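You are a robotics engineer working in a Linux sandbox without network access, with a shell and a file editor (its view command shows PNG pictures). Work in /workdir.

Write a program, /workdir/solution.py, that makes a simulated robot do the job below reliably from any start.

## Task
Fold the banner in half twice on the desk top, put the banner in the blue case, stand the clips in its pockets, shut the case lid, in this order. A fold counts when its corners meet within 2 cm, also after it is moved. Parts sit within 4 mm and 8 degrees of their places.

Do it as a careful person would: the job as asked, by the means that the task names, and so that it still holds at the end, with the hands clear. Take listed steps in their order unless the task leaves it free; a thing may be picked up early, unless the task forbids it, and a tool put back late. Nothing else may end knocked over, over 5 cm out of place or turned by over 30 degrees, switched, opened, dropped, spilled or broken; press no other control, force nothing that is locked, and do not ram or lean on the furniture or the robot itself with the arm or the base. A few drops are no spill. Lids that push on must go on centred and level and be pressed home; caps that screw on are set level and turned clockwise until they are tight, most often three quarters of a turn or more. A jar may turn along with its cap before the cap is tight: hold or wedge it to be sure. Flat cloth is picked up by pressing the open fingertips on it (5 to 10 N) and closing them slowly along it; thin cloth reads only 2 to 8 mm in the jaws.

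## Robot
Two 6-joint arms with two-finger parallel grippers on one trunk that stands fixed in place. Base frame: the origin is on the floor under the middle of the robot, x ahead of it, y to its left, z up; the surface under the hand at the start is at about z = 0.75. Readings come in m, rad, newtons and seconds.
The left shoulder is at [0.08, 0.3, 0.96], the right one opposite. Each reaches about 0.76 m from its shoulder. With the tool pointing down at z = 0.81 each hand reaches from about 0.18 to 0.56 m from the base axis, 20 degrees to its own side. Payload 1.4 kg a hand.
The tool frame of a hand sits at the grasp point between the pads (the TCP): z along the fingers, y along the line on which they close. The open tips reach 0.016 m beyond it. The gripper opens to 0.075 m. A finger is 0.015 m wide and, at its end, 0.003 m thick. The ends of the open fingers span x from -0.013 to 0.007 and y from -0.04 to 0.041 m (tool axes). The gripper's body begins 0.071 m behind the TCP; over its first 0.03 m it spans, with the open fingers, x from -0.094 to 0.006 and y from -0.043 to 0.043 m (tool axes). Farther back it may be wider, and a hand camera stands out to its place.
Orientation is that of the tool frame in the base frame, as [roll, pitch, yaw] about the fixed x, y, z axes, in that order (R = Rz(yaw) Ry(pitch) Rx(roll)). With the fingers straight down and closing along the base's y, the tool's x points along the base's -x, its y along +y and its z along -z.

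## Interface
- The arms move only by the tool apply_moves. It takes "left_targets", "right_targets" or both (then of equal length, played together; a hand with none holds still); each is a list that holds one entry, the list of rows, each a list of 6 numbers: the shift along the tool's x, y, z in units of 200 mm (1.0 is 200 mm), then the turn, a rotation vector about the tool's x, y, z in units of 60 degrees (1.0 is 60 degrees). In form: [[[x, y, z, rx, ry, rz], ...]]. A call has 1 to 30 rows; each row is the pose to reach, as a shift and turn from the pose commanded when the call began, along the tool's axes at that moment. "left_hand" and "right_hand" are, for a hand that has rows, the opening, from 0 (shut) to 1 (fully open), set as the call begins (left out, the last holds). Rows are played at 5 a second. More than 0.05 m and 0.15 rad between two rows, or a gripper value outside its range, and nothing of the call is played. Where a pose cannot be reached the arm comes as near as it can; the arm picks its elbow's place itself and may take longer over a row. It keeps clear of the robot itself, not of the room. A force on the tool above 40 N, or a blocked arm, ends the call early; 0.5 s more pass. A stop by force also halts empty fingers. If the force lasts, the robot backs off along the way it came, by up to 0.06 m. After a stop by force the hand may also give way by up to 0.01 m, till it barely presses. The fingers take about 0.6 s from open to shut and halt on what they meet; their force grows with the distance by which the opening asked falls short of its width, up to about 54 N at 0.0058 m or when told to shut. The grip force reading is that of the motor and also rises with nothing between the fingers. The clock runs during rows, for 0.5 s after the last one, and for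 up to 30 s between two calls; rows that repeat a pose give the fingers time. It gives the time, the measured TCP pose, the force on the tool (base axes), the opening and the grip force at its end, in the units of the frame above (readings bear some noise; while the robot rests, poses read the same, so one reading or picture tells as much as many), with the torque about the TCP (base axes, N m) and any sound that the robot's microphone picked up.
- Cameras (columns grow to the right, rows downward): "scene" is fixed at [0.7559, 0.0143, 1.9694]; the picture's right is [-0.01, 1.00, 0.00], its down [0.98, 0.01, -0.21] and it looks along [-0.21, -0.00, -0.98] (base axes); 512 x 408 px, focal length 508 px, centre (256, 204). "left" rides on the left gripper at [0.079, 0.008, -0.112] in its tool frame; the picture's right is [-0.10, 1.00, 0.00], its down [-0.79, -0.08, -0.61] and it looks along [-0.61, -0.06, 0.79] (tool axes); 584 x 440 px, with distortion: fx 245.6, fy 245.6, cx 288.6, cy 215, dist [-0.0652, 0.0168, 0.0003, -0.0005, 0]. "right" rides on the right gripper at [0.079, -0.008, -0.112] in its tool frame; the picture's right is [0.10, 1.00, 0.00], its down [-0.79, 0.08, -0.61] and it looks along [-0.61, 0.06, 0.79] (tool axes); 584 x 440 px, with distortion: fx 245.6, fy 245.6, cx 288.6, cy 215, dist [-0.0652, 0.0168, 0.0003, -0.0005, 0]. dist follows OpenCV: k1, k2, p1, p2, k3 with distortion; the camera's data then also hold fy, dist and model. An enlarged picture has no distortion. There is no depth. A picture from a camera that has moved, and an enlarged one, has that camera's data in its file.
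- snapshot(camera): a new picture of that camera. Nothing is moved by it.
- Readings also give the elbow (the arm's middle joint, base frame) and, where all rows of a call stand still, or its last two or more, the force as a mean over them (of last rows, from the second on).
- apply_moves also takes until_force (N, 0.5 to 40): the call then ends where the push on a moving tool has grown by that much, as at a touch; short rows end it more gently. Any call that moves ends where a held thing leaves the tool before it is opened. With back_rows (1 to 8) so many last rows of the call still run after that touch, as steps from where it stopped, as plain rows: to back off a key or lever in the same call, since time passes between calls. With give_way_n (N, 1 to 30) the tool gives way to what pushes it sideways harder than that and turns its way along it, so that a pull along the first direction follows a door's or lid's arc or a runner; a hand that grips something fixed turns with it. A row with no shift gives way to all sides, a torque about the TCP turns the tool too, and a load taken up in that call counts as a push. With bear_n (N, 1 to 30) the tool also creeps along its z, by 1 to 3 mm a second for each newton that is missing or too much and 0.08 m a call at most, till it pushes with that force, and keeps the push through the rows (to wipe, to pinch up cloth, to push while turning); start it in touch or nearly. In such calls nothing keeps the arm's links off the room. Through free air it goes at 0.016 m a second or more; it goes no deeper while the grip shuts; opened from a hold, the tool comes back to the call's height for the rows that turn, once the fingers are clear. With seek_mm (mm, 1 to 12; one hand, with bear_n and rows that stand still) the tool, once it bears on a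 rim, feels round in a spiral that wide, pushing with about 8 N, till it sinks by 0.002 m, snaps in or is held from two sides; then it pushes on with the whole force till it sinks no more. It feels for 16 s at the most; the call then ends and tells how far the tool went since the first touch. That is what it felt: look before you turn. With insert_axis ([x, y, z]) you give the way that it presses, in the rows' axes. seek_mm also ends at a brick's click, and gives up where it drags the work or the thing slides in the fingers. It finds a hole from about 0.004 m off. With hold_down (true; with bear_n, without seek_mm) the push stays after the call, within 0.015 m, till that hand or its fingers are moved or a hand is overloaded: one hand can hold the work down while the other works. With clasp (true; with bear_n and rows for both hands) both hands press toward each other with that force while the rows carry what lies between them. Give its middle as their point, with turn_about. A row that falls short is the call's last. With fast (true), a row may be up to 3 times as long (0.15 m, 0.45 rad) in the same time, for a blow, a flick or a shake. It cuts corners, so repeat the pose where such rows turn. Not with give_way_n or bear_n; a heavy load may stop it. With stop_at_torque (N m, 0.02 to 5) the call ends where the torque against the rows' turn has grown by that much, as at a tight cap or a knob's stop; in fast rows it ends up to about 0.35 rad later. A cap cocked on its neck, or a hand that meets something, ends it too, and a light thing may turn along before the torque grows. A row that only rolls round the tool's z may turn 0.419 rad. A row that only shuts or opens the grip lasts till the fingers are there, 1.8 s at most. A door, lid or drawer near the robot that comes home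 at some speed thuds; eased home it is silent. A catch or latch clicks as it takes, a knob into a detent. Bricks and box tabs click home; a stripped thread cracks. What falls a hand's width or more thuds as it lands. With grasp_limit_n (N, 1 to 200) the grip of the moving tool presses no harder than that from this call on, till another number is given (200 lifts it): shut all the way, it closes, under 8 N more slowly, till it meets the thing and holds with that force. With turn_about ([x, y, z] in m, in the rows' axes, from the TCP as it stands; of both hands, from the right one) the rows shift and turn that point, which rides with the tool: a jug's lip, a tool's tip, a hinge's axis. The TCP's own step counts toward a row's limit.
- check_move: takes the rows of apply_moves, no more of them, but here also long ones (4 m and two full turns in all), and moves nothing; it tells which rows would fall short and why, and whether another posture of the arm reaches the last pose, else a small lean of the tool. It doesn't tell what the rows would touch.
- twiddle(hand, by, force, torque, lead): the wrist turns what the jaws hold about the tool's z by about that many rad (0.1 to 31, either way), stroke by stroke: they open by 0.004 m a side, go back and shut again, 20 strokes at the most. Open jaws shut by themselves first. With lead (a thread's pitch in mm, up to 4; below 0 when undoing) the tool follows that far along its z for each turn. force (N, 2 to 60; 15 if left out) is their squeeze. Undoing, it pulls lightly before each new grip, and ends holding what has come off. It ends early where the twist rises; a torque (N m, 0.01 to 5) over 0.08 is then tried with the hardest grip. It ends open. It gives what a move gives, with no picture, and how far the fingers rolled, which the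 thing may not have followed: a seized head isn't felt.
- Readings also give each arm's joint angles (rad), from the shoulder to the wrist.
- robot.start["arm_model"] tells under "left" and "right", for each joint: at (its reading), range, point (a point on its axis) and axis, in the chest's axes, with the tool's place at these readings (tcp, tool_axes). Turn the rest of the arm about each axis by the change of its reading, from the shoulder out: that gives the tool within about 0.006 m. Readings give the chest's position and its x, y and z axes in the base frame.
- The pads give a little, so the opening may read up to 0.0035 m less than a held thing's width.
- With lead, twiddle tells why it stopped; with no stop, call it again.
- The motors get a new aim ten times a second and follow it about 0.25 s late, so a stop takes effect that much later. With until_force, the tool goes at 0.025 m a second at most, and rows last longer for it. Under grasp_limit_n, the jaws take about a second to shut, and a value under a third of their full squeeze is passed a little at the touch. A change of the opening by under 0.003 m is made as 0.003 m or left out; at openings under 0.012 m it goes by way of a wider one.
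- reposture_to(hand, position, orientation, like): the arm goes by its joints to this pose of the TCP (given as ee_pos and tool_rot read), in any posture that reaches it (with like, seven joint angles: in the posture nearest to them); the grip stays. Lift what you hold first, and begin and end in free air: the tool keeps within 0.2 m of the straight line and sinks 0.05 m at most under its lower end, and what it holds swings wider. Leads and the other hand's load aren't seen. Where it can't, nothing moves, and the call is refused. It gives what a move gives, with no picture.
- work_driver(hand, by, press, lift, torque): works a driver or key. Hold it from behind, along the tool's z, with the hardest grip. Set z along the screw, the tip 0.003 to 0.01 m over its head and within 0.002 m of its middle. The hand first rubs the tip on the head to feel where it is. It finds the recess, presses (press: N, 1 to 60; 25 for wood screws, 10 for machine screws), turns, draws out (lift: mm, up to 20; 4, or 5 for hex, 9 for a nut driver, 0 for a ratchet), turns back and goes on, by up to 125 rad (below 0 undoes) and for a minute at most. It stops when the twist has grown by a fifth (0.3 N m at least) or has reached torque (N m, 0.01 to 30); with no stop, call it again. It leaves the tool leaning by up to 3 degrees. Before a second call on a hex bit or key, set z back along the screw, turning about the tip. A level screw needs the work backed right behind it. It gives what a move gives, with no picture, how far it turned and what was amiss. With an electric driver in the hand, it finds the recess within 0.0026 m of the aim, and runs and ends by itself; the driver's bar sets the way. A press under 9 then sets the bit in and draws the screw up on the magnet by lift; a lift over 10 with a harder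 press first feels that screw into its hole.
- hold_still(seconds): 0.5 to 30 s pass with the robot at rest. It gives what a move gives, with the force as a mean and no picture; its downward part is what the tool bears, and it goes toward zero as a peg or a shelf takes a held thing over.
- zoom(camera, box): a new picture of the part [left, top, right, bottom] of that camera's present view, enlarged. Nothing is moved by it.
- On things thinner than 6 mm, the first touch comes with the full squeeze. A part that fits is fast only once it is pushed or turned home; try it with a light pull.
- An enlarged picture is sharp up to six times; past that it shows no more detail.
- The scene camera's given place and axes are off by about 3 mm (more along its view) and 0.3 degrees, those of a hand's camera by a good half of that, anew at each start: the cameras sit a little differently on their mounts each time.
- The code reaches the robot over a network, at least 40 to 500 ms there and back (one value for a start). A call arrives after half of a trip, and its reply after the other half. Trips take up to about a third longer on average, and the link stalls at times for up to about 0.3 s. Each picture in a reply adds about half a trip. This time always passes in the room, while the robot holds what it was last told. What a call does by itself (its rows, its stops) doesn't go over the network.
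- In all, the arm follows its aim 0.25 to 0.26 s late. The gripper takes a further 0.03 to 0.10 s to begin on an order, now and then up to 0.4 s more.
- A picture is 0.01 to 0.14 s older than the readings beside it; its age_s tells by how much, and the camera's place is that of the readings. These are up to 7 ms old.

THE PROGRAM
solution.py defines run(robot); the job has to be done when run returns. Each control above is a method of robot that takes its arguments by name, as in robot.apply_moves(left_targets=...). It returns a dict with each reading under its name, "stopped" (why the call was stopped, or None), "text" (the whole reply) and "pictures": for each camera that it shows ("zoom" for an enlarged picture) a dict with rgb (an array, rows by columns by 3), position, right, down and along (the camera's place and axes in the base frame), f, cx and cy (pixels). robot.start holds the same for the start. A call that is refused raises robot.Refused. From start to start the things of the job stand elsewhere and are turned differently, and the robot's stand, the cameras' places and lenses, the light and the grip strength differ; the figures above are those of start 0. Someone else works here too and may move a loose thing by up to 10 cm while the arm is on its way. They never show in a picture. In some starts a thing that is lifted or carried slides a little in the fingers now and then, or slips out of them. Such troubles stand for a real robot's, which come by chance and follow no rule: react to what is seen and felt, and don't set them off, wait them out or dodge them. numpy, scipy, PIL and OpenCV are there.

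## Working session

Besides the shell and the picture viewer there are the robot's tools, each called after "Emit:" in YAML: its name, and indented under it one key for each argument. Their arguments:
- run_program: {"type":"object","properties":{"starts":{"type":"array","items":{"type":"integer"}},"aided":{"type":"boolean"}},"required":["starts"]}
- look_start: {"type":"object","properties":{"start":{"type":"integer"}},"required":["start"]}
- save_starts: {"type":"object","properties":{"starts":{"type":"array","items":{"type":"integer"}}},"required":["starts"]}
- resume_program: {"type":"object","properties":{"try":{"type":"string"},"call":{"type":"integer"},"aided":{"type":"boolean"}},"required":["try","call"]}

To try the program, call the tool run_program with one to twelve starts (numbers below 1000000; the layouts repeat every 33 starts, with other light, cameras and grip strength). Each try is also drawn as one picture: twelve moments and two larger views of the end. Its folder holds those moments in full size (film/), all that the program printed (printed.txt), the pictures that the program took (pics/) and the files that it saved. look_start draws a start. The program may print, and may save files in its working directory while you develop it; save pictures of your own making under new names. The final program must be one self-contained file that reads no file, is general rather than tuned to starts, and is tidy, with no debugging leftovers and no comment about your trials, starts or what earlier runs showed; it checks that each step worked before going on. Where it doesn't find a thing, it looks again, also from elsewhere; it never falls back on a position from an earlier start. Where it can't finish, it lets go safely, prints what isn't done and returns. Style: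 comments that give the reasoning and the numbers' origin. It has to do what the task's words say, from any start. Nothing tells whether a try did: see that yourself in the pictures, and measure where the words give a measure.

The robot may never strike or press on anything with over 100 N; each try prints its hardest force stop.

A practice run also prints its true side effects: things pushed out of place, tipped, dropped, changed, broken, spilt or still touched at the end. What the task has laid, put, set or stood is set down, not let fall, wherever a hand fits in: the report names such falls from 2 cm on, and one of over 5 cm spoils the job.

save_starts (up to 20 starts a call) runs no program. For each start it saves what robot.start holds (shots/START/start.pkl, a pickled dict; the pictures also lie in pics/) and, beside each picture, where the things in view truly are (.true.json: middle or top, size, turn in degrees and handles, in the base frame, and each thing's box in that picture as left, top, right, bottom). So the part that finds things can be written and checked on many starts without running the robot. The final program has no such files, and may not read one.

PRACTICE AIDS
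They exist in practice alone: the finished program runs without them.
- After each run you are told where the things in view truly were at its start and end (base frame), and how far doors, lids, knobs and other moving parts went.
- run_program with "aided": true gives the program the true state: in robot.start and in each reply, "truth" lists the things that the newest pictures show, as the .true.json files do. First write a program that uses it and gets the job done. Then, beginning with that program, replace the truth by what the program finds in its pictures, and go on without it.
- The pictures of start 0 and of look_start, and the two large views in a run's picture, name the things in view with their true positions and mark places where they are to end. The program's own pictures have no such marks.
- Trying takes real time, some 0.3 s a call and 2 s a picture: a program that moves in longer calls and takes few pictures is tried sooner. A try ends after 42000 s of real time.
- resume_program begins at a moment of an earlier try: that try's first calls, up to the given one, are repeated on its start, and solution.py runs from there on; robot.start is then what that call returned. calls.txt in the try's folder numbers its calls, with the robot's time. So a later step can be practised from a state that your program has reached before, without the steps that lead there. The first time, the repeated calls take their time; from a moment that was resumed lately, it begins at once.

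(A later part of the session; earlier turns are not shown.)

Emit:
run_program:
  starts: [0,1,2,4,5,6,11,13,16,22,24,26]
  aided: true

```text
start 0: the program ran to its end; ended at 802 s after 477 calls; force stops 0; side effects: none; picture: runs/046_start0/film.png
truly, at the start (base frame, m): banner middle [0.558, 0.104, 0.769], its own corners [[0.41, 0.13, 0.774], [0.492, 0.093, 0.751], [0.665, 0.091, 0.751], [0.648, 0.201, 0.751]], 28% lying open; desk top top [0.535, 0.01, 0.75], turned -90.0 degrees; banner case top [0.466, -0.315, 0.754], turned -90.0 degrees; orange banner clip middle [0.506, 0.49, 0.765], turned -175.0 degrees; orange banner clip middle [0.563, 0.251, 0.765], turned 34.0 degrees; orange banner clip middle [0.606, 0.327, 0.765], turned -106.0 degrees; orange banner clip middle [0.433, 0.323, 0.765], turned -97.0 degrees; case lid middle [0.601, -0.315, 0.924], turned to 105.0 degrees (shut 0.0, open 105.0); blue case middle [0.435, -0.315, 0.772], turned -90.0 degrees
truly, at the end (base frame, m): banner middle [0.468, -0.306, 0.756], its own corners [[0.4, -0.211, 0.757], [0.405, -0.213, 0.769], [0.39, -0.211, 0.755], [0.393, -0.211, 0.756]], 27% lying open; desk top top [0.535, 0.01, 0.75], turned -90.0 degrees; banner case top [0.466, -0.315, 0.754], turned -90.0 degrees; orange banner clip middle [0.506, 0.49, 0.765], turned -175.0 degrees; orange banner clip middle [0.56, 0.474, 0.765], turned 18.0 degrees; orange banner clip middle [0.338, -0.284, 0.769], turned 90.0 degrees; orange banner clip middle [0.338, -0.224, 0.769], turned -90.0 degrees; case lid middle [0.601, -0.315, 0.924], turned to 105.0 degrees (shut 0.0, open 105.0); sheet of paper middle [0.42, 0.822, 0.75], its own corners [[0.533, 0.965, 0.75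], [0.323, 0.976, 0.75], [0.307, 0.679, 0.75], [0.517, 0.668, 0.75]], 100% lying open; sheet of paper middle [0.505, 0.853, 0.751], its own corners [[0.66, 0.759, 0.75], [0.646, 0.968, 0.75], [0.35, 0.947, 0.751], [0.364, 0.738, 0.751]], 100% lying open; wipes canister middle [0.795, 0.692, 0.963], turned 57.0 degrees; blue case middle [0.435, -0.315, 0.772], turned -90.0 degrees; power bank middle [0.854, 0.641, 0.917], turned 47.0 degrees; right cable flap middle [0.842, 0.251, 0.752], turned to -0.0 degrees (shut 0.0, open 100.0); table sign middle [0.939, 0.48, 0.804], turned 113.0 degrees
truly, parts that move: case lid turns from 0 (shut) to 105 (open) degrees: 105 at the start, 105 to 105 on the way, 105 at the end; right cable flap turns from 0 (shut) to 100 (open) degrees: -0 at the start, -0 to -0 on the way, -0 at the end

start 1: the program ran to its end; ended at 800 s after 581 calls; force stops 0; side effects: none; picture: runs/046_start1/film.png
truly, at the start (base frame, m): banner middle [0.502, 0.054, 0.767], its own corners [[0.371, 0.095, 0.752], [0.44, 0.039, 0.752], [0.577, 0.075, 0.751], [0.599, 0.141, 0.752]], 26% lying open; desk top top [0.535, 0.01, 0.75], turned -90.0 degrees; banner case top [0.466, -0.315, 0.754], turned -90.0 degrees; orange banner clip middle [0.315, 0.32, 0.765], turned 0.0 degrees; orange banner clip middle [0.495, 0.275, 0.765], turned 41.0 degrees; orange banner clip middle [0.507, 0.459, 0.765], turned 25.0 degrees; orange banner clip middle [0.372, 0.443, 0.765], turned -131.0 degrees; case lid middle [0.601, -0.315, 0.924], turned to 105.0 degrees (shut 0.0, open 105.0); blue case middle [0.435, -0.315, 0.772], turned -90.0 degrees
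truly, at the end (base frame, m): banner middle [0.479, -0.307, 0.758], its own corners [[0.397, -0.228, 0.759], [0.409, -0.212, 0.756], [0.387, -0.217, 0.755], [0.382, -0.242, 0.755]], 27% lying open; desk top top [0.535, 0.01, 0.75], turned -90.0 degrees; banner case top [0.466, -0.315, 0.754], turned -90.0 degrees; orange banner clip middle [0.338, -0.224, 0.769], turned 89.0 degrees; orange banner clip middle [0.422, 0.482, 0.765], turned 26.0 degrees; orange banner clip middle [0.507, 0.459, 0.765], turned 25.0 degrees; orange banner clip middle [0.304, 0.042, 0.765], turned 58.0 degrees; case lid middle [0.601, -0.315, 0.924], turned to 105.0 degrees (shut 0.0, open 105.0); blue case middle [0.435, -0.315, 0.772], turned -90.0 degrees
truly, parts that move: case lid turns from 0 (shut) to 105 (open) degrees: 105 at the start, 105 to 105 on the way, 105 at the end; right cable flap turns from 0 (shut) to 100 (open) degrees: -0 at the start, -0 to -0 on the way, -0 at the end

start 2: the program ran to its end; ended at 803 s after 452 calls; force stops 1, the hardest at 40 N; side effects: none; picture: runs/046_start2/film.png
truly, at the start (base frame, m): banner middle [0.403, 0.177, 0.772], its own corners [[0.264, 0.204, 0.766], [0.35, 0.17, 0.751], [0.477, 0.211, 0.751], [0.357, 0.166, 0.805]], 22% lying open; desk top top [0.485, 0.06, 0.75], turned -90.0 degrees; banner case top [0.416, -0.265, 0.754], turned -90.0 degrees; orange banner clip middle [0.333, 0.458, 0.765], turned 155.0 degrees; orange banner clip middle [0.248, 0.49, 0.765], turned 132.0 degrees; orange banner clip middle [0.393, 0.419, 0.765], turned -73.0 degrees; orange banner clip middle [0.65, 0.471, 0.765], turned 80.0 degrees; case lid middle [0.551, -0.265, 0.924], turned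 to 105.0 degrees (shut 0.0, open 105.0); blue case middle [0.385, -0.265, 0.772], turned -90.0 degrees; sheet of paper middle [0.37, 0.872, 0.75], its own corners [[0.483, 1.015, 0.75], [0.273, 1.026, 0.75], [0.257, 0.729, 0.75], [0.467, 0.718, 0.75]], 100% lying open; sheet of paper middle [0.455, 0.903, 0.751], its own corners [[0.61, 0.809, 0.75], [0.596, 1.018, 0.75], [0.3, 0.997, 0.751], [0.314, 0.788, 0.751]], 100% lying open
truly, at the end (base frame, m): banner middle [0.359, 0.12, 0.756], its own corners [[0.345, 0.296, 0.752], [0.342, 0.29, 0.751], [0.345, -0.075, 0.753], [0.376, -0.051, 0.753]], 40% lying open; desk top top [0.485, 0.06, 0.75], turned -90.0 degrees; banner case top [0.416, -0.265, 0.754], turned -90.0 degrees; orange banner clip middle [0.333, 0.458, 0.765], turned 155.0 degrees; orange banner clip middle [0.248, 0.49, 0.765], turned 132.0 degrees; orange banner clip middle [0.347, 0.518, 0.765], turned -145.0 degrees; orange banner clip middle [0.65, 0.471, 0.765], turned 80.0 degrees; case lid middle [0.551, -0.265, 0.924], turned to 105.0 degrees (shut 0.0, open 105.0); blue case middle [0.385, -0.265, 0.772], turned -90.0 degrees; place card middle [0.3, -0.79, 0.751], turned -85.0 degrees
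truly, parts that move: case lid turns from 0 (shut) to 105 (open) degrees: 105 at the start, 105 to 105 on the way, 105 at the end; right cable flap turns from 0 (shut) to 100 (open) degrees: -0 at the start, -0 to -0 on the way, -0 at the end

start 4: the program ran to its end; ended at 801 s after 556 calls; force stops 0; side effects: banner is still touched; picture: runs/046_start4/film.png
truly, at the start (base frame, m): banner middle [0.518, 0.002, 0.77], its own corners [[0.384, 0.037, 0.776], [0.457, -0.007, 0.75], [0.636, -0.019, 0.751], [0.621, 0.103, 0.752]], 25% lying open; desk top top [0.585, -0.14, 0.75], turned -90.0 degrees; banner case top [0.516, -0.465, 0.754], turned -90.0 degrees; orange banner clip middle [0.538, 0.104, 0.765], turned 60.0 degrees; orange banner clip middle [0.405, 0.137, 0.765], turned 7.0 degrees; orange banner clip middle [0.371, 0.272, 0.765], turned 7.0 degrees; orange banner clip middle [0.447, 0.213, 0.765], turned -106.0 degrees; case lid middle [0.651, -0.465, 0.924], turned to 105.0 degrees (shut 0.0, open 105.0); blue case middle [0.485, -0.465, 0.772], turned -90.0 degrees; sheet of paper middle [0.47, 0.672, 0.75], its own corners [[0.583, 0.815, 0.75], [0.373, 0.826, 0.75], [0.357, 0.529, 0.75], [0.567, 0.518, 0.75]], 100% lying open; sheet of paper middle [0.555, 0.703, 0.751], its own corners [[0.71, 0.609, 0.75], [0.696, 0.818, 0.75], [0.4, 0.797, 0.751], [0.414, 0.588, 0.751]], 100% lying open
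truly, at the end (base frame, m): banner middle [0.511, -0.022, 0.754], its own corners [[0.4, 0.196, 0.759], [0.611, 0.168, 0.753], [0.568, -0.24, 0.751], [0.394, -0.208, 0.761]], 80% lying open; desk top top [0.585, -0.14, 0.75], turned -90.0 degrees; banner case top [0.516, -0.465, 0.754], turned -90.0 degrees; orange banner clip middle [0.623, 0.311, 0.765], turned 3.0 degrees; orange banner clip middle [0.534, 0.314, 0.765], turned -1.0 degrees; orange banner clip middle [0.371, 0.273, 0.765], turned 5.0 degrees; orange banner clip middle [0.45, 0.309, 0.765], turned 4.0 degrees; case lid middle [0.651, -0.465, 0.924], turned to 105.0 degrees (shut 0.0, open 105.0); blue case middle [0.485, -0.465, 0.772], turned -90.0 degrees
truly, parts that move: case lid turns from 0 (shut) to 105 (open) degrees: 105 at the start, 105 to 105 on the way, 105 at the end; right cable flap turns from 0 (shut) to 100 (open) degrees: -0 at the start, -0 to -0 on the way, -0 at the end

start 5: the program ran to its end; ended at 802 s after 472 calls; force stops 1, the hardest at 40 N; side effects: none; picture: runs/046_start5/film.png
truly, at the start (base frame, m): banner middle [0.571, -0.041, 0.766], its own corners [[0.43, -0.028, 0.779], [0.504, -0.056, 0.752], [0.67, -0.058, 0.751], [0.693, 0.071, 0.751]], 32% lying open; desk top top [0.585, -0.14, 0.75], turned -90.0 degrees; banner case top [0.516, -0.465, 0.754], turned -90.0 degrees; orange banner clip middle [0.542, 0.171, 0.765], turned -94.0 degrees; orange banner clip middle [0.361, 0.077, 0.765], turned 74.0 degrees; orange banner clip middle [0.729, 0.115, 0.765], turned -40.0 degrees; orange banner clip middle [0.405, 0.329, 0.765], turned 99.0 degrees; case lid middle [0.651, -0.465, 0.924], turned to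 105.0 degrees (shut 0.0, open 105.0); blue case middle [0.485, -0.465, 0.772], turned -90.0 degrees; sheet of paper middle [0.47, 0.672, 0.75], its own corners [[0.583, 0.815, 0.75], [0.373, 0.826, 0.75], [0.357, 0.529, 0.75], [0.567, 0.518, 0.75]], 100% lying open
truly, at the end (base frame, m): banner middle [0.509, -0.464, 0.757], its own corners [[0.425, -0.372, 0.756], [0.432, -0.38, 0.769], [0.43, -0.38, 0.755], [0.431, -0.372, 0.755]], 26% lying open; desk top top [0.585, -0.14, 0.75], turned -90.0 degrees; banner case top [0.516, -0.465, 0.754], turned -90.0 degrees; orange banner clip middle [0.388, -0.495, 0.769], turned -90.0 degrees; orange banner clip middle [0.388, -0.434, 0.769], turned 90.0 degrees; orange banner clip middle [0.729, 0.115, 0.765], turned -40.0 degrees; orange banner clip middle [0.388, -0.374, 0.769], turned 90.0 degrees; case lid middle [0.651, -0.465, 0.924], turned to 105.0 degrees (shut 0.0, open 105.0); blue case middle [0.485, -0.465, 0.772], turned -90.0 degrees; sheet of paper middle [0.47, 0.672, 0.75], its own corners [[0.583, 0.815, 0.75], [0.373, 0.826, 0.75], [0.357, 0.529, 0.75], [0.567, 0.518, 0.75]], 100% lying open
truly, parts that move: case lid turns from 0 (shut) to 105 (open) degrees: 105 at the start, 105 to 105 on the way, 105 at the end; right cable flap turns from 0 (shut) to 100 (open) degrees: -0 at the start, -0 to -0 on the way, -0 at the end

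start 6: the program ran to its end; ended at 803 s after 479 calls; force stops 0; side effects: banner is still touched; picture: runs/046_start6/film.png
truly, at the start (base frame, m): banner middle [0.586, 0.134, 0.766], its own corners [[0.461, 0.215, 0.751], [0.523, 0.143, 0.752], [0.676, 0.11, 0.751], [0.687, 0.161, 0.754]], 29% lying open; desk top top [0.535, 0.06, 0.75], turned -90.0 degrees; banner case top [0.466, -0.265, 0.754], turned -90.0 degrees; orange banner clip middle [0.454, 0.322, 0.765], turned 140.0 degrees; orange banner clip middle [0.333, 0.47, 0.765], turned 138.0 degrees; orange banner clip middle [0.721, 0.351, 0.765], turned -114.0 degrees; orange banner clip middle [0.581, 0.269, 0.765], turned 169.0 degrees; case lid middle [0.601, -0.265, 0.924], turned to 105.0 degrees (shut 0.0, open 105.0); blue case middle [0.435, -0.265, 0.772], turned -90.0 degrees
truly, at the end (base frame, m): banner middle [0.398, 0.105, 0.757], its own corners [[0.287, 0.196, 0.751], [0.298, 0.204, 0.757], [0.382, 0.205, 0.751], [0.362, 0.174, 0.751]], 30% lying open; desk top top [0.535, 0.06, 0.75], turned -90.0 degrees; banner case top [0.466, -0.265, 0.754], turned -90.0 degrees; orange banner clip middle [0.392, 0.509, 0.765], turned -146.0 degrees; orange banner clip middle [0.333, 0.47, 0.765], turned 138.0 degrees; orange banner clip middle [0.721, 0.351, 0.765], turned -114.0 degrees; orange banner clip middle [0.464, 0.509, 0.765], turned -62.0 degrees; case lid middle [0.601, -0.265, 0.924], turned to 105.0 degrees (shut 0.0, open 105.0); blue case middle [0.435, -0.265, 0.772], turned -90.0 degrees; right cable flap middle [0.842, 0.301, 0.752], turned to -0.0 degrees (shut 0.0, open 100.0)
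truly, parts that move: case lid turns from 0 (shut) to 105 (open) degrees: 105 at the start, 105 to 105 on the way, 105 at the end; right cable flap turns from 0 (shut) to 100 (open) degrees: -0 at the start, -0 to -0 on the way, -0 at the end

start 11: the program ran to its end; ended at 803 s after 578 calls; force stops 1, the hardest at 40 N; side effects: none; picture: runs/046_start11/film.png
truly, at the start (base frame, m): banner middle [0.515, 0.154, 0.77], its own corners [[0.374, 0.198, 0.764], [0.46, 0.148, 0.75], [0.581, 0.185, 0.751], [0.543, 0.134, 0.765]], 23% lying open; desk top top [0.485, 0.06, 0.75], turned -90.0 degrees; banner case top [0.416, -0.265, 0.754], turned -90.0 degrees; orange banner clip middle [0.251, 0.35, 0.765], turned 163.0 degrees; orange banner clip middle [0.482, 0.289, 0.765], turned -169.0 degrees; orange banner clip middle [0.567, 0.352, 0.765], turned -169.0 degrees; orange banner clip middle [0.224, 0.464, 0.765], turned 79.0 degrees; case lid middle [0.551, -0.265, 0.924], turned to 105.0 degrees (shut 0.0, open 105.0); blue case middle [0.385, -0.265, 0.772], turned -90.0 degrees; sheet of paper middle [0.37, 0.872, 0.75], its own corners [[0.483, 1.015, 0.75], [0.273, 1.026, 0.75], [0.257, 0.729, 0.75], [0.467, 0.718, 0.75]], 100% lying open; sheet of paper middle [0.455, 0.903, 0.751], its own corners [[0.61, 0.809, 0.75], [0.596, 1.018, 0.75], [0.3, 0.997, 0.751], [0.314, 0.788, 0.751]], 100% lying open
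truly, at the end (base frame, m): banner middle [0.434, 0.202, 0.752], its own corners [[0.277, 0.013, 0.752], [0.487, -0.011, 0.755], [0.48, 0.395, 0.752], [0.342, 0.416, 0.751]], 77% lying open; desk top top [0.485, 0.06, 0.75], turned -90.0 degrees; banner case top [0.415, -0.265, 0.754], turned -90.0 degrees; orange banner clip middle [0.278, 0.507, 0.765], turned 140.0 degrees; orange banner clip middle [0.367, 0.513, 0.765], turned -142.0 degrees; orange banner clip middle [0.224, 0.464, 0.765], turned 79.0 degrees; case lid middle [0.551, -0.265, 0.924], turned to 105.0 degrees (shut 0.0, open 105.0); blue case middle [0.385, -0.265, 0.772], turned -90.0 degrees; right cable flap middle [0.792, 0.301, 0.752], turned to -0.0 degrees (shut 0.0, open 100.0)
truly, parts that move: case lid turns from 0 (shut) to 105 (open) degrees: 105 at the start, 105 to 105 on the way, 105 at the end; right cable flap turns from 0 (shut) to 100 (open) degrees: -0 at the start, -0 to -0 on the way, -0 at the end

start 13: the program ran to its end; ended at 803 s after 500 calls; force stops 0; side effects: none; picture: runs/046_start13/film.png
truly, at the start (base frame, m): banner middle [0.577, 0.269, 0.772], its own corners [[0.463, 0.358, 0.768], [0.511, 0.295, 0.751], [0.641, 0.271, 0.751], [0.55, 0.27, 0.801]], 23% lying open; desk top top [0.535, 0.21, 0.75], turned -90.0 degrees; banner case top [0.466, -0.115, 0.754], turned -90.0 degrees; orange banner clip middle [0.415, 0.672, 0.765], turned 101.0 degrees; orange banner clip middle [0.465, 0.528, 0.765], turned 62.0 degrees; orange banner clip middle [0.305, 0.642, 0.765], turned 136.0 degrees; orange banner clip middle [0.424, 0.595, 0.765], turned -1.0 degrees; case lid middle [0.601, -0.115, 0.924], turned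 to 105.0 degrees (shut 0.0, open 105.0); blue case middle [0.435, -0.115, 0.772], turned -90.0 degrees; place card middle [0.35, -0.64, 0.751], turned -85.0 degrees
truly, at the end (base frame, m): banner middle [0.468, 0.316, 0.753], its own corners [[0.549, 0.505, 0.778], [0.333, 0.516, 0.764], [0.348, 0.102, 0.751], [0.549, 0.151, 0.751]], 80% lying open; desk top top [0.535, 0.21, 0.75], turned -90.0 degrees; banner case top [0.466, -0.118, 0.754], turned -91.0 degrees; orange banner clip middle [0.415, 0.672, 0.765], turned 101.0 degrees; orange banner clip middle [0.555, 0.672, 0.765], turned 37.0 degrees; orange banner clip middle [0.305, 0.642, 0.765], turned 136.0 degrees; orange banner clip middle [0.485, 0.669, 0.765], turned 40.0 degrees; case lid middle [0.602, -0.119, 0.924], turned to 105.0 degrees (shut 0.0, open 105.0); blue case middle [0.435, -0.117, 0.772], turned -91.0 degrees
truly, parts that move: case lid turns from 0 (shut) to 105 (open) degrees: 105 at the start, 105 to 105 on the way, 105 at the end; right cable flap turns from 0 (shut) to 100 (open) degrees: -0 at the start, -0 to -0 on the way, -0 at the end

start 16: the program ran to its end; ended at 800 s after 545 calls; force stops 1, the hardest at 40 N; side effects: none; picture: runs/046_start16/film.png
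truly, at the start (base frame, m): banner middle [0.549, -0.15, 0.768], its own corners [[0.43, -0.039, 0.76], [0.481, -0.119, 0.752], [0.619, -0.169, 0.751], [0.628, -0.154, 0.779]], 30% lying open; desk top top [0.535, -0.19, 0.75], turned -90.0 degrees; banner case top [0.466, -0.515, 0.754], turned -90.0 degrees; orange banner clip middle [0.374, 0.218, 0.765], turned 79.0 degrees; orange banner clip middle [0.294, 0.238, 0.765], turned 21.0 degrees; orange banner clip middle [0.278, 0.095, 0.765], turned -92.0 degrees; orange banner clip middle [0.437, 0.115, 0.765], turned 17.0 degrees; case lid middle [0.601, -0.515, 0.924], turned to 105.0 degrees (shut 0.0, open 105.0); blue case middle [0.435, -0.515, 0.772], turned -90.0 degrees; sheet of paper middle [0.42, 0.622, 0.75], its own corners [[0.533, 0.765, 0.75], [0.323, 0.776, 0.75], [0.307, 0.479, 0.75], [0.517, 0.468, 0.75]], 100% lying open; sheet of paper middle [0.505, 0.653, 0.751], its own corners [[0.66, 0.559, 0.75], [0.646, 0.768, 0.75], [0.35, 0.747, 0.751], [0.364, 0.538, 0.751]], 100% lying open; wipes canister middle [0.795, 0.492, 0.963], turned 57.0 degrees
truly, at the end (base frame, m): banner middle [0.434, -0.031, 0.751], its own corners [[0.361, 0.175, 0.76], [0.365, 0.172, 0.757], [0.377, -0.243, 0.751], [0.374, -0.24, 0.751]], 53% lying open; desk top top [0.535, -0.19, 0.75], turned -90.0 degrees; banner case top [0.466, -0.515, 0.754], turned -90.0 degrees; orange banner clip middle [0.374, 0.218, 0.765], turned 79.0 degrees; orange banner clip middle [0.294, 0.238, 0.765], turned 21.0 degrees; orange banner clip middle [0.412, 0.28, 0.765], turned -3.0 degrees; orange banner clip middle [0.477, 0.286, 0.765], turned -2.0 degrees; case lid middle [0.601, -0.515, 0.924], turned to 105.0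 degrees (shut 0.0, open 105.0); blue case middle [0.435, -0.515, 0.772], turned -90.0 degrees; right cable flap middle [0.842, 0.051, 0.752], turned to -0.0 degrees (shut 0.0, open 100.0)
truly, parts that move: case lid turns from 0 (shut) to 105 (open) degrees: 105 at the start, 105 to 105 on the way, 105 at the end; right cable flap turns from 0 (shut) to 100 (open) degrees: -0 at the start, -0 to -0 on the way, -0 at the end

start 22: the program ran to its end; ended at 802 s after 534 calls; force stops 0; side effects: banner is still touched; picture: runs/046_start22/film.png
truly, at the start (base frame, m): banner middle [0.576, 0.241, 0.776], its own corners [[0.449, 0.252, 0.764], [0.527, 0.222, 0.751], [0.679, 0.235, 0.751], [0.529, 0.251, 0.796]], 20% lying open; desk top top [0.585, 0.11, 0.75], turned -90.0 degrees; banner case top [0.516, -0.215, 0.754], turned -90.0 degrees; orange banner clip middle [0.548, 0.368, 0.765], turned -28.0 degrees; orange banner clip middle [0.51, 0.431, 0.765], turned 24.0 degrees; orange banner clip middle [0.391, 0.423, 0.765], turned 112.0 degrees; orange banner clip middle [0.683, 0.386, 0.765], turned 155.0 degrees; case lid middle [0.651, -0.215, 0.924], turned to 105.0 degrees (shut 0.0, open 105.0); blue case middle [0.485, -0.215, 0.772], turned -90.0 degrees; sheet of paper middle [0.47, 0.922, 0.75], its own corners [[0.583, 1.065, 0.75], [0.373, 1.076, 0.75], [0.357, 0.779, 0.75], [0.567, 0.768, 0.75]], 100% lying open
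truly, at the end (base frame, m): banner middle [0.317, 0.186, 0.958], its own corners [[0.331, 0.401, 0.837], [0.314, 0.379, 1.018], [0.31, -0.027, 1.044], [0.324, -0.008, 0.811]], 11% lying open; desk top top [0.585, 0.11, 0.75], turned -90.0 degrees; banner case top [0.516, -0.215, 0.754], turned -90.0 degrees; orange banner clip middle [0.507, 0.566, 0.765], turned 32.0 degrees; orange banner clip middle [0.435, 0.57, 0.765], turned 37.0 degrees; orange banner clip middle [0.36, 0.564, 0.765], turned -139.0 degrees; orange banner clip middle [0.578, 0.563, 0.765], turned -152.0 degrees; case lid middle [0.651, -0.215, 0.924], turned to 105.0 degrees (shut 0.0, open 105.0); blue case middle [0.485, -0.215, 0.772], turned -90.0 degrees
truly, parts that move: case lid turns from 0 (shut) to 105 (open) degrees: 105 at the start, 105 to 105 on the way, 105 at the end; right cable flap turns from 0 (shut) to 100 (open) degrees: -0 at the start, -0 to -0 on the way, -0 at the end

start 24: the program ran to its end; ended at 371 s after 260 calls; force stops 0; side effects: none; picture: runs/046_start24/film.png
truly, at the start (base frame, m): banner middle [0.439, 0.193, 0.768], its own corners [[0.354, 0.311, 0.776], [0.39, 0.231, 0.752], [0.498, 0.137, 0.751], [0.498, 0.192, 0.751]], 26% lying open; desk top top [0.485, 0.16, 0.75], turned -90.0 degrees; banner case top [0.416, -0.165, 0.754], turned -90.0 degrees; orange banner clip middle [0.589, 0.512, 0.765], turned 33.0 degrees; orange banner clip middle [0.233, 0.399, 0.765], turned -40.0 degrees; orange banner clip middle [0.422, 0.415, 0.765], turned -89.0 degrees; orange banner clip middle [0.348, 0.501, 0.765], turned 169.0 degrees; case lid middle [0.551, -0.165, 0.924], turned to 105.0 degrees (shut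 0.0, open 105.0); blue case middle [0.385, -0.165, 0.772], turned -90.0 degrees; place card middle [0.3, -0.69, 0.751], turned -85.0 degrees; right cable flap middle [0.792, 0.401, 0.752], turned to -0.0 degrees (shut 0.0, open 100.0)
truly, at the end (base frame, m): banner middle [0.393, 0.203, 0.762], its own corners [[0.489, 0.295, 0.751], [0.364, 0.356, 0.751], [0.354, 0.086, 0.762], [0.326, 0.121, 0.751]], 32% lying open; desk top top [0.485, 0.16, 0.75], turned -90.0 degrees; banner case top [0.416, -0.165, 0.754], turned -90.0 degrees; orange banner clip middle [0.452, 0.617, 0.765], turned 41.0 degrees; orange banner clip middle [0.245, 0.618, 0.765], turned -30.0 degrees; orange banner clip middle [0.386, 0.62, 0.765], turned -135.0 degrees; orange banner clip middle [0.32, 0.62, 0.765], turned -129.0 degrees; case lid middle [0.551, -0.165, 0.924], turned to 105.0 degrees (shut 0.0, open 105.0); place card middle [0.3, -0.69, 0.751], turned -85.0 degrees
truly, parts that move: case lid turns from 0 (shut) to 105 (open) degrees: 105 at the start, 105 to 105 on the way, 105 at the end; right cable flap turns from 0 (shut) to 100 (open) degrees: -0 at the start, -0 to -0 on the way, -0 at the end
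Stopped, as row 12 steps farther than a row can; nothing moved. Not done: fold the banner twice and put it in the case; stand the clips in the pockets; shut the lid.

start 26: the program ran to its end; ended at 801 s after 565 calls; force stops 1, the hardest at 40 N; side effects: none; picture: runs/046_start26/film.png
truly, at the start (base frame, m): banner middle [0.555, 0.253, 0.772], its own corners [[0.44, 0.336, 0.768], [0.499, 0.275, 0.751], [0.638, 0.195, 0.754], [0.591, 0.291, 0.783]], 21% lying open; desk top top [0.535, 0.11, 0.75], turned -90.0 degrees; banner case top [0.466, -0.215, 0.754], turned -90.0 degrees; orange banner clip middle [0.275, 0.472, 0.765], turned 53.0 degrees; orange banner clip middle [0.322, 0.56, 0.765], turned 99.0 degrees; orange banner clip middle [0.498, 0.387, 0.765], turned -23.0 degrees; orange banner clip middle [0.469, 0.463, 0.765], turned 40.0 degrees; case lid middle [0.601, -0.215, 0.924], turned to 105.0 degrees (shut 0.0, open 105.0); blue case middle [0.435, -0.215, 0.772], turned -90.0 degrees; sheet of paper middle [0.42, 0.922, 0.75], its own corners [[0.533, 1.065, 0.75], [0.323, 1.076, 0.75], [0.307, 0.779, 0.75], [0.517, 0.768, 0.75]], 100% lying open
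truly, at the end (base frame, m): banner middle [0.457, -0.21, 0.757], its own corners [[0.395, -0.111, 0.758], [0.405, -0.11, 0.757], [0.387, -0.111, 0.755], [0.39, -0.111, 0.757]], 26% lying open; desk top top [0.535, 0.11, 0.75], turned -90.0 degrees; banner case top [0.466, -0.215, 0.754], turned -90.0 degrees; orange banner clip middle [0.338, -0.246, 0.769], turned -90.0 degrees; orange banner clip middle [0.338, -0.306, 0.769], turned -90.0 degrees; orange banner clip middle [0.338, -0.185, 0.769], turned -91.0 degrees; orange banner clip middle [0.338, -0.125, 0.769], turned -91.0 degrees; case lid middle [0.601, -0.215, 0.924], turned to 105.0 degrees (shut 0.0, open 105.0); blue case middle [0.435, -0.215, 0.772], turned -90.0 degrees
truly, parts that move: case lid turns from 0 (shut) to 105 (open) degrees: 105 at the start, 105 to 105 on the way, 105 at the end; right cable flap turns from 0 (shut) to 100 (open) degrees: -0 at the start, -0 to -0 on the way, -0 at the end
```

```bash
cd /workdir && for s in 0 1 2 4 5 6 11 13 16 22 24 26; do echo "== $s"; grep -E "ROUND|FOLD|STOWED|CASE MOVED|STOP|TIGHT|Stopped|ALL DONE|Error|Trace" runs/046_start$s/log.txt | cut -c1-170; done
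```

```text
== 0
[84.4|283] ROUND diagonal False
[120.0|598] STOP row 1 (right hand): the held thing left the tool
[171.7|1075] STOP row 1 (left hand): the held thing left the tool
[185.9|1172] ROUND diagonal False
[224.3|1455] STOP row 1 (right hand): the held thing left the tool
[311.3|2171] ROUND turn True
[358.9|2615] ROUND turn False
[405.5|3046] ROUND turn True
[492.7|3847] FOLD1 true 12 True top-bottom l,r ['[1,-3,12]', '[-5,1,1]'] [[0,207,1],[1,204,13],[-1,-208,3],[4,-209,2]]
[611.4|5109]    FOLD2 unseen 22 [[9,-58,2],[9,-54,14],[15,-70,1],[9,-64,1]]
[635.1|5367] STOWED x [-44,112] y [-101,111] rim [118,118] size [155,209]
[635.1|5367] FOLD3 true 21 () [[-1,-68,7],[1,-63,19],[-2,-78,5],[-2,-75,6]]
== 1
[49.6|164] ROUND diagonal False
[119.8|795] STOP row 1 (left hand): the held thing left the tool
[152.8|1041] ROUND turn True
[192.8|1331] ROUND turn False
[199.3|1374] STOP row 1 (left hand): the held thing left the tool
[231.0|1604] ROUND turn True
[302.4|2114] FOLD1 true 4 True top-bottom l,r ['[2,2,0]', '[-3,-2,1]'] [[1,212,1],[-1,210,1],[-1,-205,2],[2,-203,1]]
[363.5|2616] ROUND diagonal False
[391.5|2872] STOP row 1 (right hand): the held thing left the tool
[393.3|2893] STOP row 1 (right hand): the held thing left the tool
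[423.4|3175] STOP row 1 (left hand): the held thing left the tool
[498.4|4142] ROUND turn False
[538.9|4492] ROUND turn True
[610.4|5044] FOLD1 true 12 True top-bottom l,r ['[-3,0,3]', '[2,7,9]'] [[2,212,4],[5,212,1],[2,-205,1],[4,-198,10]]
[627.9|5199] STOP row 3 (left hand): the held thing left the tool
[717.1|6030]    FOLD2 unseen 50 [[8,-53,4],[6,-46,2],[9,-71,1],[40,-83,1]]
[736.7|6257] STOWED x [-52,116] y [-118,117] rim [124,124] size [159,221]
[736.7|6257] FOLD3 true 40 () [[8,-62,9],[-6,-48,6],[-4,-70,5],[20,-79,5]]
== 2
[47.5|162] ROUND diagonal False
[61.3|262] STOP row 1 (left hand): FORCE 40 N (the readings are from after the stop) ([0.2843, 0.2022, 0.7672], [-0.5, -0.7, 2.1], [0.42, 0.5, 0.0, 2.17, 0.58, 1.58, 0.03
[70.9|310] ROUND diagonal False
[82.8|394] STOP row 1 (left hand): the held thing left the tool
[121.2|812] STOP row 1 (right hand): the held thing left the tool
[135.1|945] ROUND diagonal False
[208.7|1661] STOP row 1 (left hand): the held thing left the tool
[210.7|1688] STOP row 1 (left hand): the held thing left the tool
[339.0|2983] ROUND turn True
[386.8|3431] ROUND turn False
[396.1|3488] STOP row 1 (left hand): the held thing left the tool
[398.3|3521] STOP row 1 (left hand): the held thing left the tool
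[436.4|3935] ROUND turn True
[446.0|3988] STOP row 1 (left hand): the held thing left the tool
[531.0|4689] FOLD1 not laid
[531.0|4697] ROUND diagonal False
[568.1|5024] STOP row 1 (right hand): the held thing left the tool
[662.4|5819] ROUND turn False
[671.7|5875] STOP row 1 (left hand): the held thing left the tool
[712.9|6282] ROUND turn True
[722.3|6336] STOP row 1 (left hand): the held thing left the tool
[724.6|6360] STOP row 1 (left hand): the held thing left the tool
== 4
[72.3|251] ROUND diagonal False
[104.0|561] ROUND diagonal False
[113.0|608] STOP row 1 (left hand): the held thing left the tool
[269.4|2024] ROUND diagonal False
[378.3|3054] ROUND turn True
[433.0|3586] STOP row 3 (left hand): the held thing left the tool
[470.1|3977] FOLD1 true 146 False top-bottom l,r ['[145,-10,6]', '[52,20,0]'] [[151,194,10],[6,204,4],[4,-201,1],[57,-181,1]]
[470.1|3983] ROUND diagonal False
[626.7|5572] ROUND diagonal False
[657.9|5830] STOP row 1 (right hand): the held thing left the tool
[730.6|6522] ROUND turn True
[742.9|6631] STOP row 3 (left hand): the held thing left the tool
[787.7|7022] ROUND turn False
== 5
[70.8|222] ROUND diagonal False
[189.0|1189] STOP row 3 (left hand): FORCE 40 N (the readings are from after the stop) ([0.3884, 0.0425, 0.7684], [0.0, -0.2, 0.8], [0.76, 0.82, 0.0, 1.54, 0.73, 1.58, -0
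[197.6|1226] ROUND diagonal False
[318.8|2075] ROUND turn True
[365.2|2456] ROUND turn False
[409.1|2829] ROUND turn True
[495.1|3619] FOLD1 true 15 True top-bottom l,r ['[2,-9,12]', '[-3,-1,1]'] [[7,211,1],[9,202,13],[5,-208,2],[8,-207,1]]
[607.7|4671]    FOLD2 unseen 16 [[11,-69,2],[19,-67,14],[22,-63,1],[14,-60,1]]
[634.7|4947] STOWED x [-59,111] y [-117,111] rim [96,113] size [151,214]
[634.7|4947] FOLD3 true 17 () [[-2,-68,6],[7,-62,19],[8,-64,5],[-1,-62,5]]
== 6
[67.2|223] ROUND diagonal False
[113.6|635] STOP row 1 (right hand): the held thing left the tool
[193.8|1380] STOP row 1 (left hand): the held thing left the tool
[234.3|1725] ROUND turn True
[280.1|2081] ROUND turn False
[325.6|2494] ROUND turn True
[409.7|3212] FOLD1 true 33 False top-bottom l,r ['[-19,-25,10]', '[-15,21,0]'] [[27,210,1],[8,185,11],[14,-221,1],[-1,-200,1]]
[409.7|3220] ROUND diagonal False
[517.7|4389] STOP row 1 (right hand): the held thing left the tool
[588.5|5012] ROUND turn True
[675.2|5719] FOLD1 true 22 True top-bottom l,r ['[-8,-19,10]', '[-3,19,9]'] [[16,209,3],[8,190,13],[2,-218,1],[-1,-199,10]]
[697.5|5893] STOP row 3 (left hand): the held thing left the tool
== 11
[57.4|188] STOP row 3 (left hand): FORCE 40 N (the readings are from after the stop) ([0.5514, 0.3591, 0.7665], [-7.7, -0.5, -4.5], [-0.12, 1.34, 0.0, 0.52, 1.24, 1.57, 0
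[85.7|268] ROUND diagonal False
[93.7|334] STOP row 1 (left hand): the held thing left the tool
[212.9|1510] ROUND turn True
[251.2|1791] ROUND turn False
[288.3|2079] ROUND turn True
[325.5|2447] ROUND turn True
[363.7|2780] ROUND turn True
[400.3|3126] ROUND turn True
[437.0|3506] ROUND diagonal True
[610.9|5159] ROUND turn False
[649.1|5420] ROUND turn False
[687.2|5762] ROUND turn False
[724.9|6086] ROUND turn True
[761.9|6422] ROUND turn True
[798.7|6786] ROUND turn True
== 13
[62.3|210] ROUND diagonal False
[129.8|835] STOP row 1 (left hand): the held thing left the tool
[204.7|1542] STOP row 1 (left hand): the held thing left the tool
[245.0|1983] ROUND diagonal False
[365.5|3134] ROUND turn True
[454.6|3973] FOLD1 true 11 True top-bottom l,r ['[0,-2,8]', '[-1,11,0]'] [[-5,207,9],[-5,209,1],[-3,-207,1],[-4,-196,1]]
[585.3|5256]    FOLD2 unseen 56 [[1,-98,8],[-3,-97,1],[0,-45,1],[14,-43,1]]
[615.5|5518] STOWED x [-59,122] y [-105,108] rim [113,106] size [181,209]
[615.5|5518] FOLD3 true 40 () [[10,-94,11],[5,-94,5],[-6,-59,5],[-4,-57,5]]
[645.1|5838] ROUND diagonal False
[796.8|7338] ROUND turn True
== 16
[58.5|188] ROUND diagonal False
[67.8|235] STOP row 1 (left hand): the held thing left the tool
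[135.9|805] STOP row 1 (left hand): the held thing left the tool
[172.6|1060] ROUND turn True
[214.4|1365] ROUND turn False
[254.2|1655] ROUND turn True
[330.6|2168] FOLD1 true 14 True top-bottom l,r ['[1,-12,7]', '[-1,-5,1]'] [[15,214,1],[15,202,8],[17,-210,2],[18,-205,1]]
[394.3|2753] ROUND diagonal False
[502.9|3897] STOP row 1 (right hand): the held thing left the tool
[581.0|4599] ROUND turn False
[622.0|4904] ROUND turn False
[661.0|5252] ROUND turn True
[710.1|5547] STOP row 3 (left hand): FORCE 40 N (the readings are from after the stop) ([0.4591, 0.1517, 0.7685], [0.9, -0.8, 1.4], [0.44, 0.87, 0.0, 1.44, 0.82, 1.56, -1
[716.8|5571] FOLD1 not laid
[716.8|5577] ROUND turn True
[794.3|6227] FOLD1 true 6 True top-bottom l,r ['[-4,3,3]', '[-3,3,0]'] [[13,211,10],[17,208,7],[20,-208,1],[17,-205,1]]
== 22
[91.2|294] ROUND diagonal False
[145.8|783] STOP row 1 (right hand): the held thing left the tool
[158.9|882] ROUND diagonal False
[342.0|2542] ROUND diagonal False
[523.5|4463] ROUND turn False
[570.8|4808] ROUND turn False
[613.0|5233] ROUND turn True
[688.4|5773] FOLD1 true 229 False top-bottom l,r ['[196,63,99]', '[15,87,0]'] [[182,237,1],[-14,174,-98],[2,-208,1],[17,-121,1]]
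[688.4|5779] ROUND turn False
[732.0|6161] ROUND turn False
[778.9|6612] ROUND turn True
== 24
[82.9|264] ROUND diagonal False
[90.1|317] STOP row 1 (left hand): the held thing left the tool
[95.5|385] STOP row 6 (left hand): the held thing left the tool
[102.3|401] ROUND diagonal False
[160.5|925] STOP row 1 (left hand): the held thing left the tool
[225.3|1501] STOP row 1 (left hand): the held thing left the tool
[258.7|1798] ROUND diagonal False
[320.1|2327] STOP row 1 (left hand): the held thing left the tool
== 26
[69.1|218] ROUND diagonal False
[75.9|268] STOP row 1 (left hand): the held thing left the tool
[164.8|1055] STOP row 3 (left hand): FORCE 40 N (the readings are from after the stop) ([0.3415, 0.3402, 0.7665], [-0.6, 0.3, 1.9], [-0.28, 0.46, 0.0, 2.21, 0.44, 1.54, 0
[172.2|1087] ROUND diagonal False
[211.5|1374] STOP row 1 (right hand): the held thing left the tool
[223.2|1436] ROUND diagonal False
[392.6|2915] ROUND turn True
[488.0|3831] FOLD1 true 13 True top-bottom l,r ['[2,3,0]', '[-5,1,12]'] [[1,216,3],[-1,213,3],[-2,-198,13],[3,-199,1]]
[581.2|4785] FOLD2 true 14 True [[-9,-69,4],[-8,-65,4],[-3,-78,1],[-5,-75,3]]
[602.2|5053] STOWED x [-51,102] y [-107,104] rim [95,116] size [151,210]
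[602.2|5053] FOLD3 true 17 () [[-5,-67,8],[-7,-58,7],[-5,-75,5],[-5,-73,7]]
```

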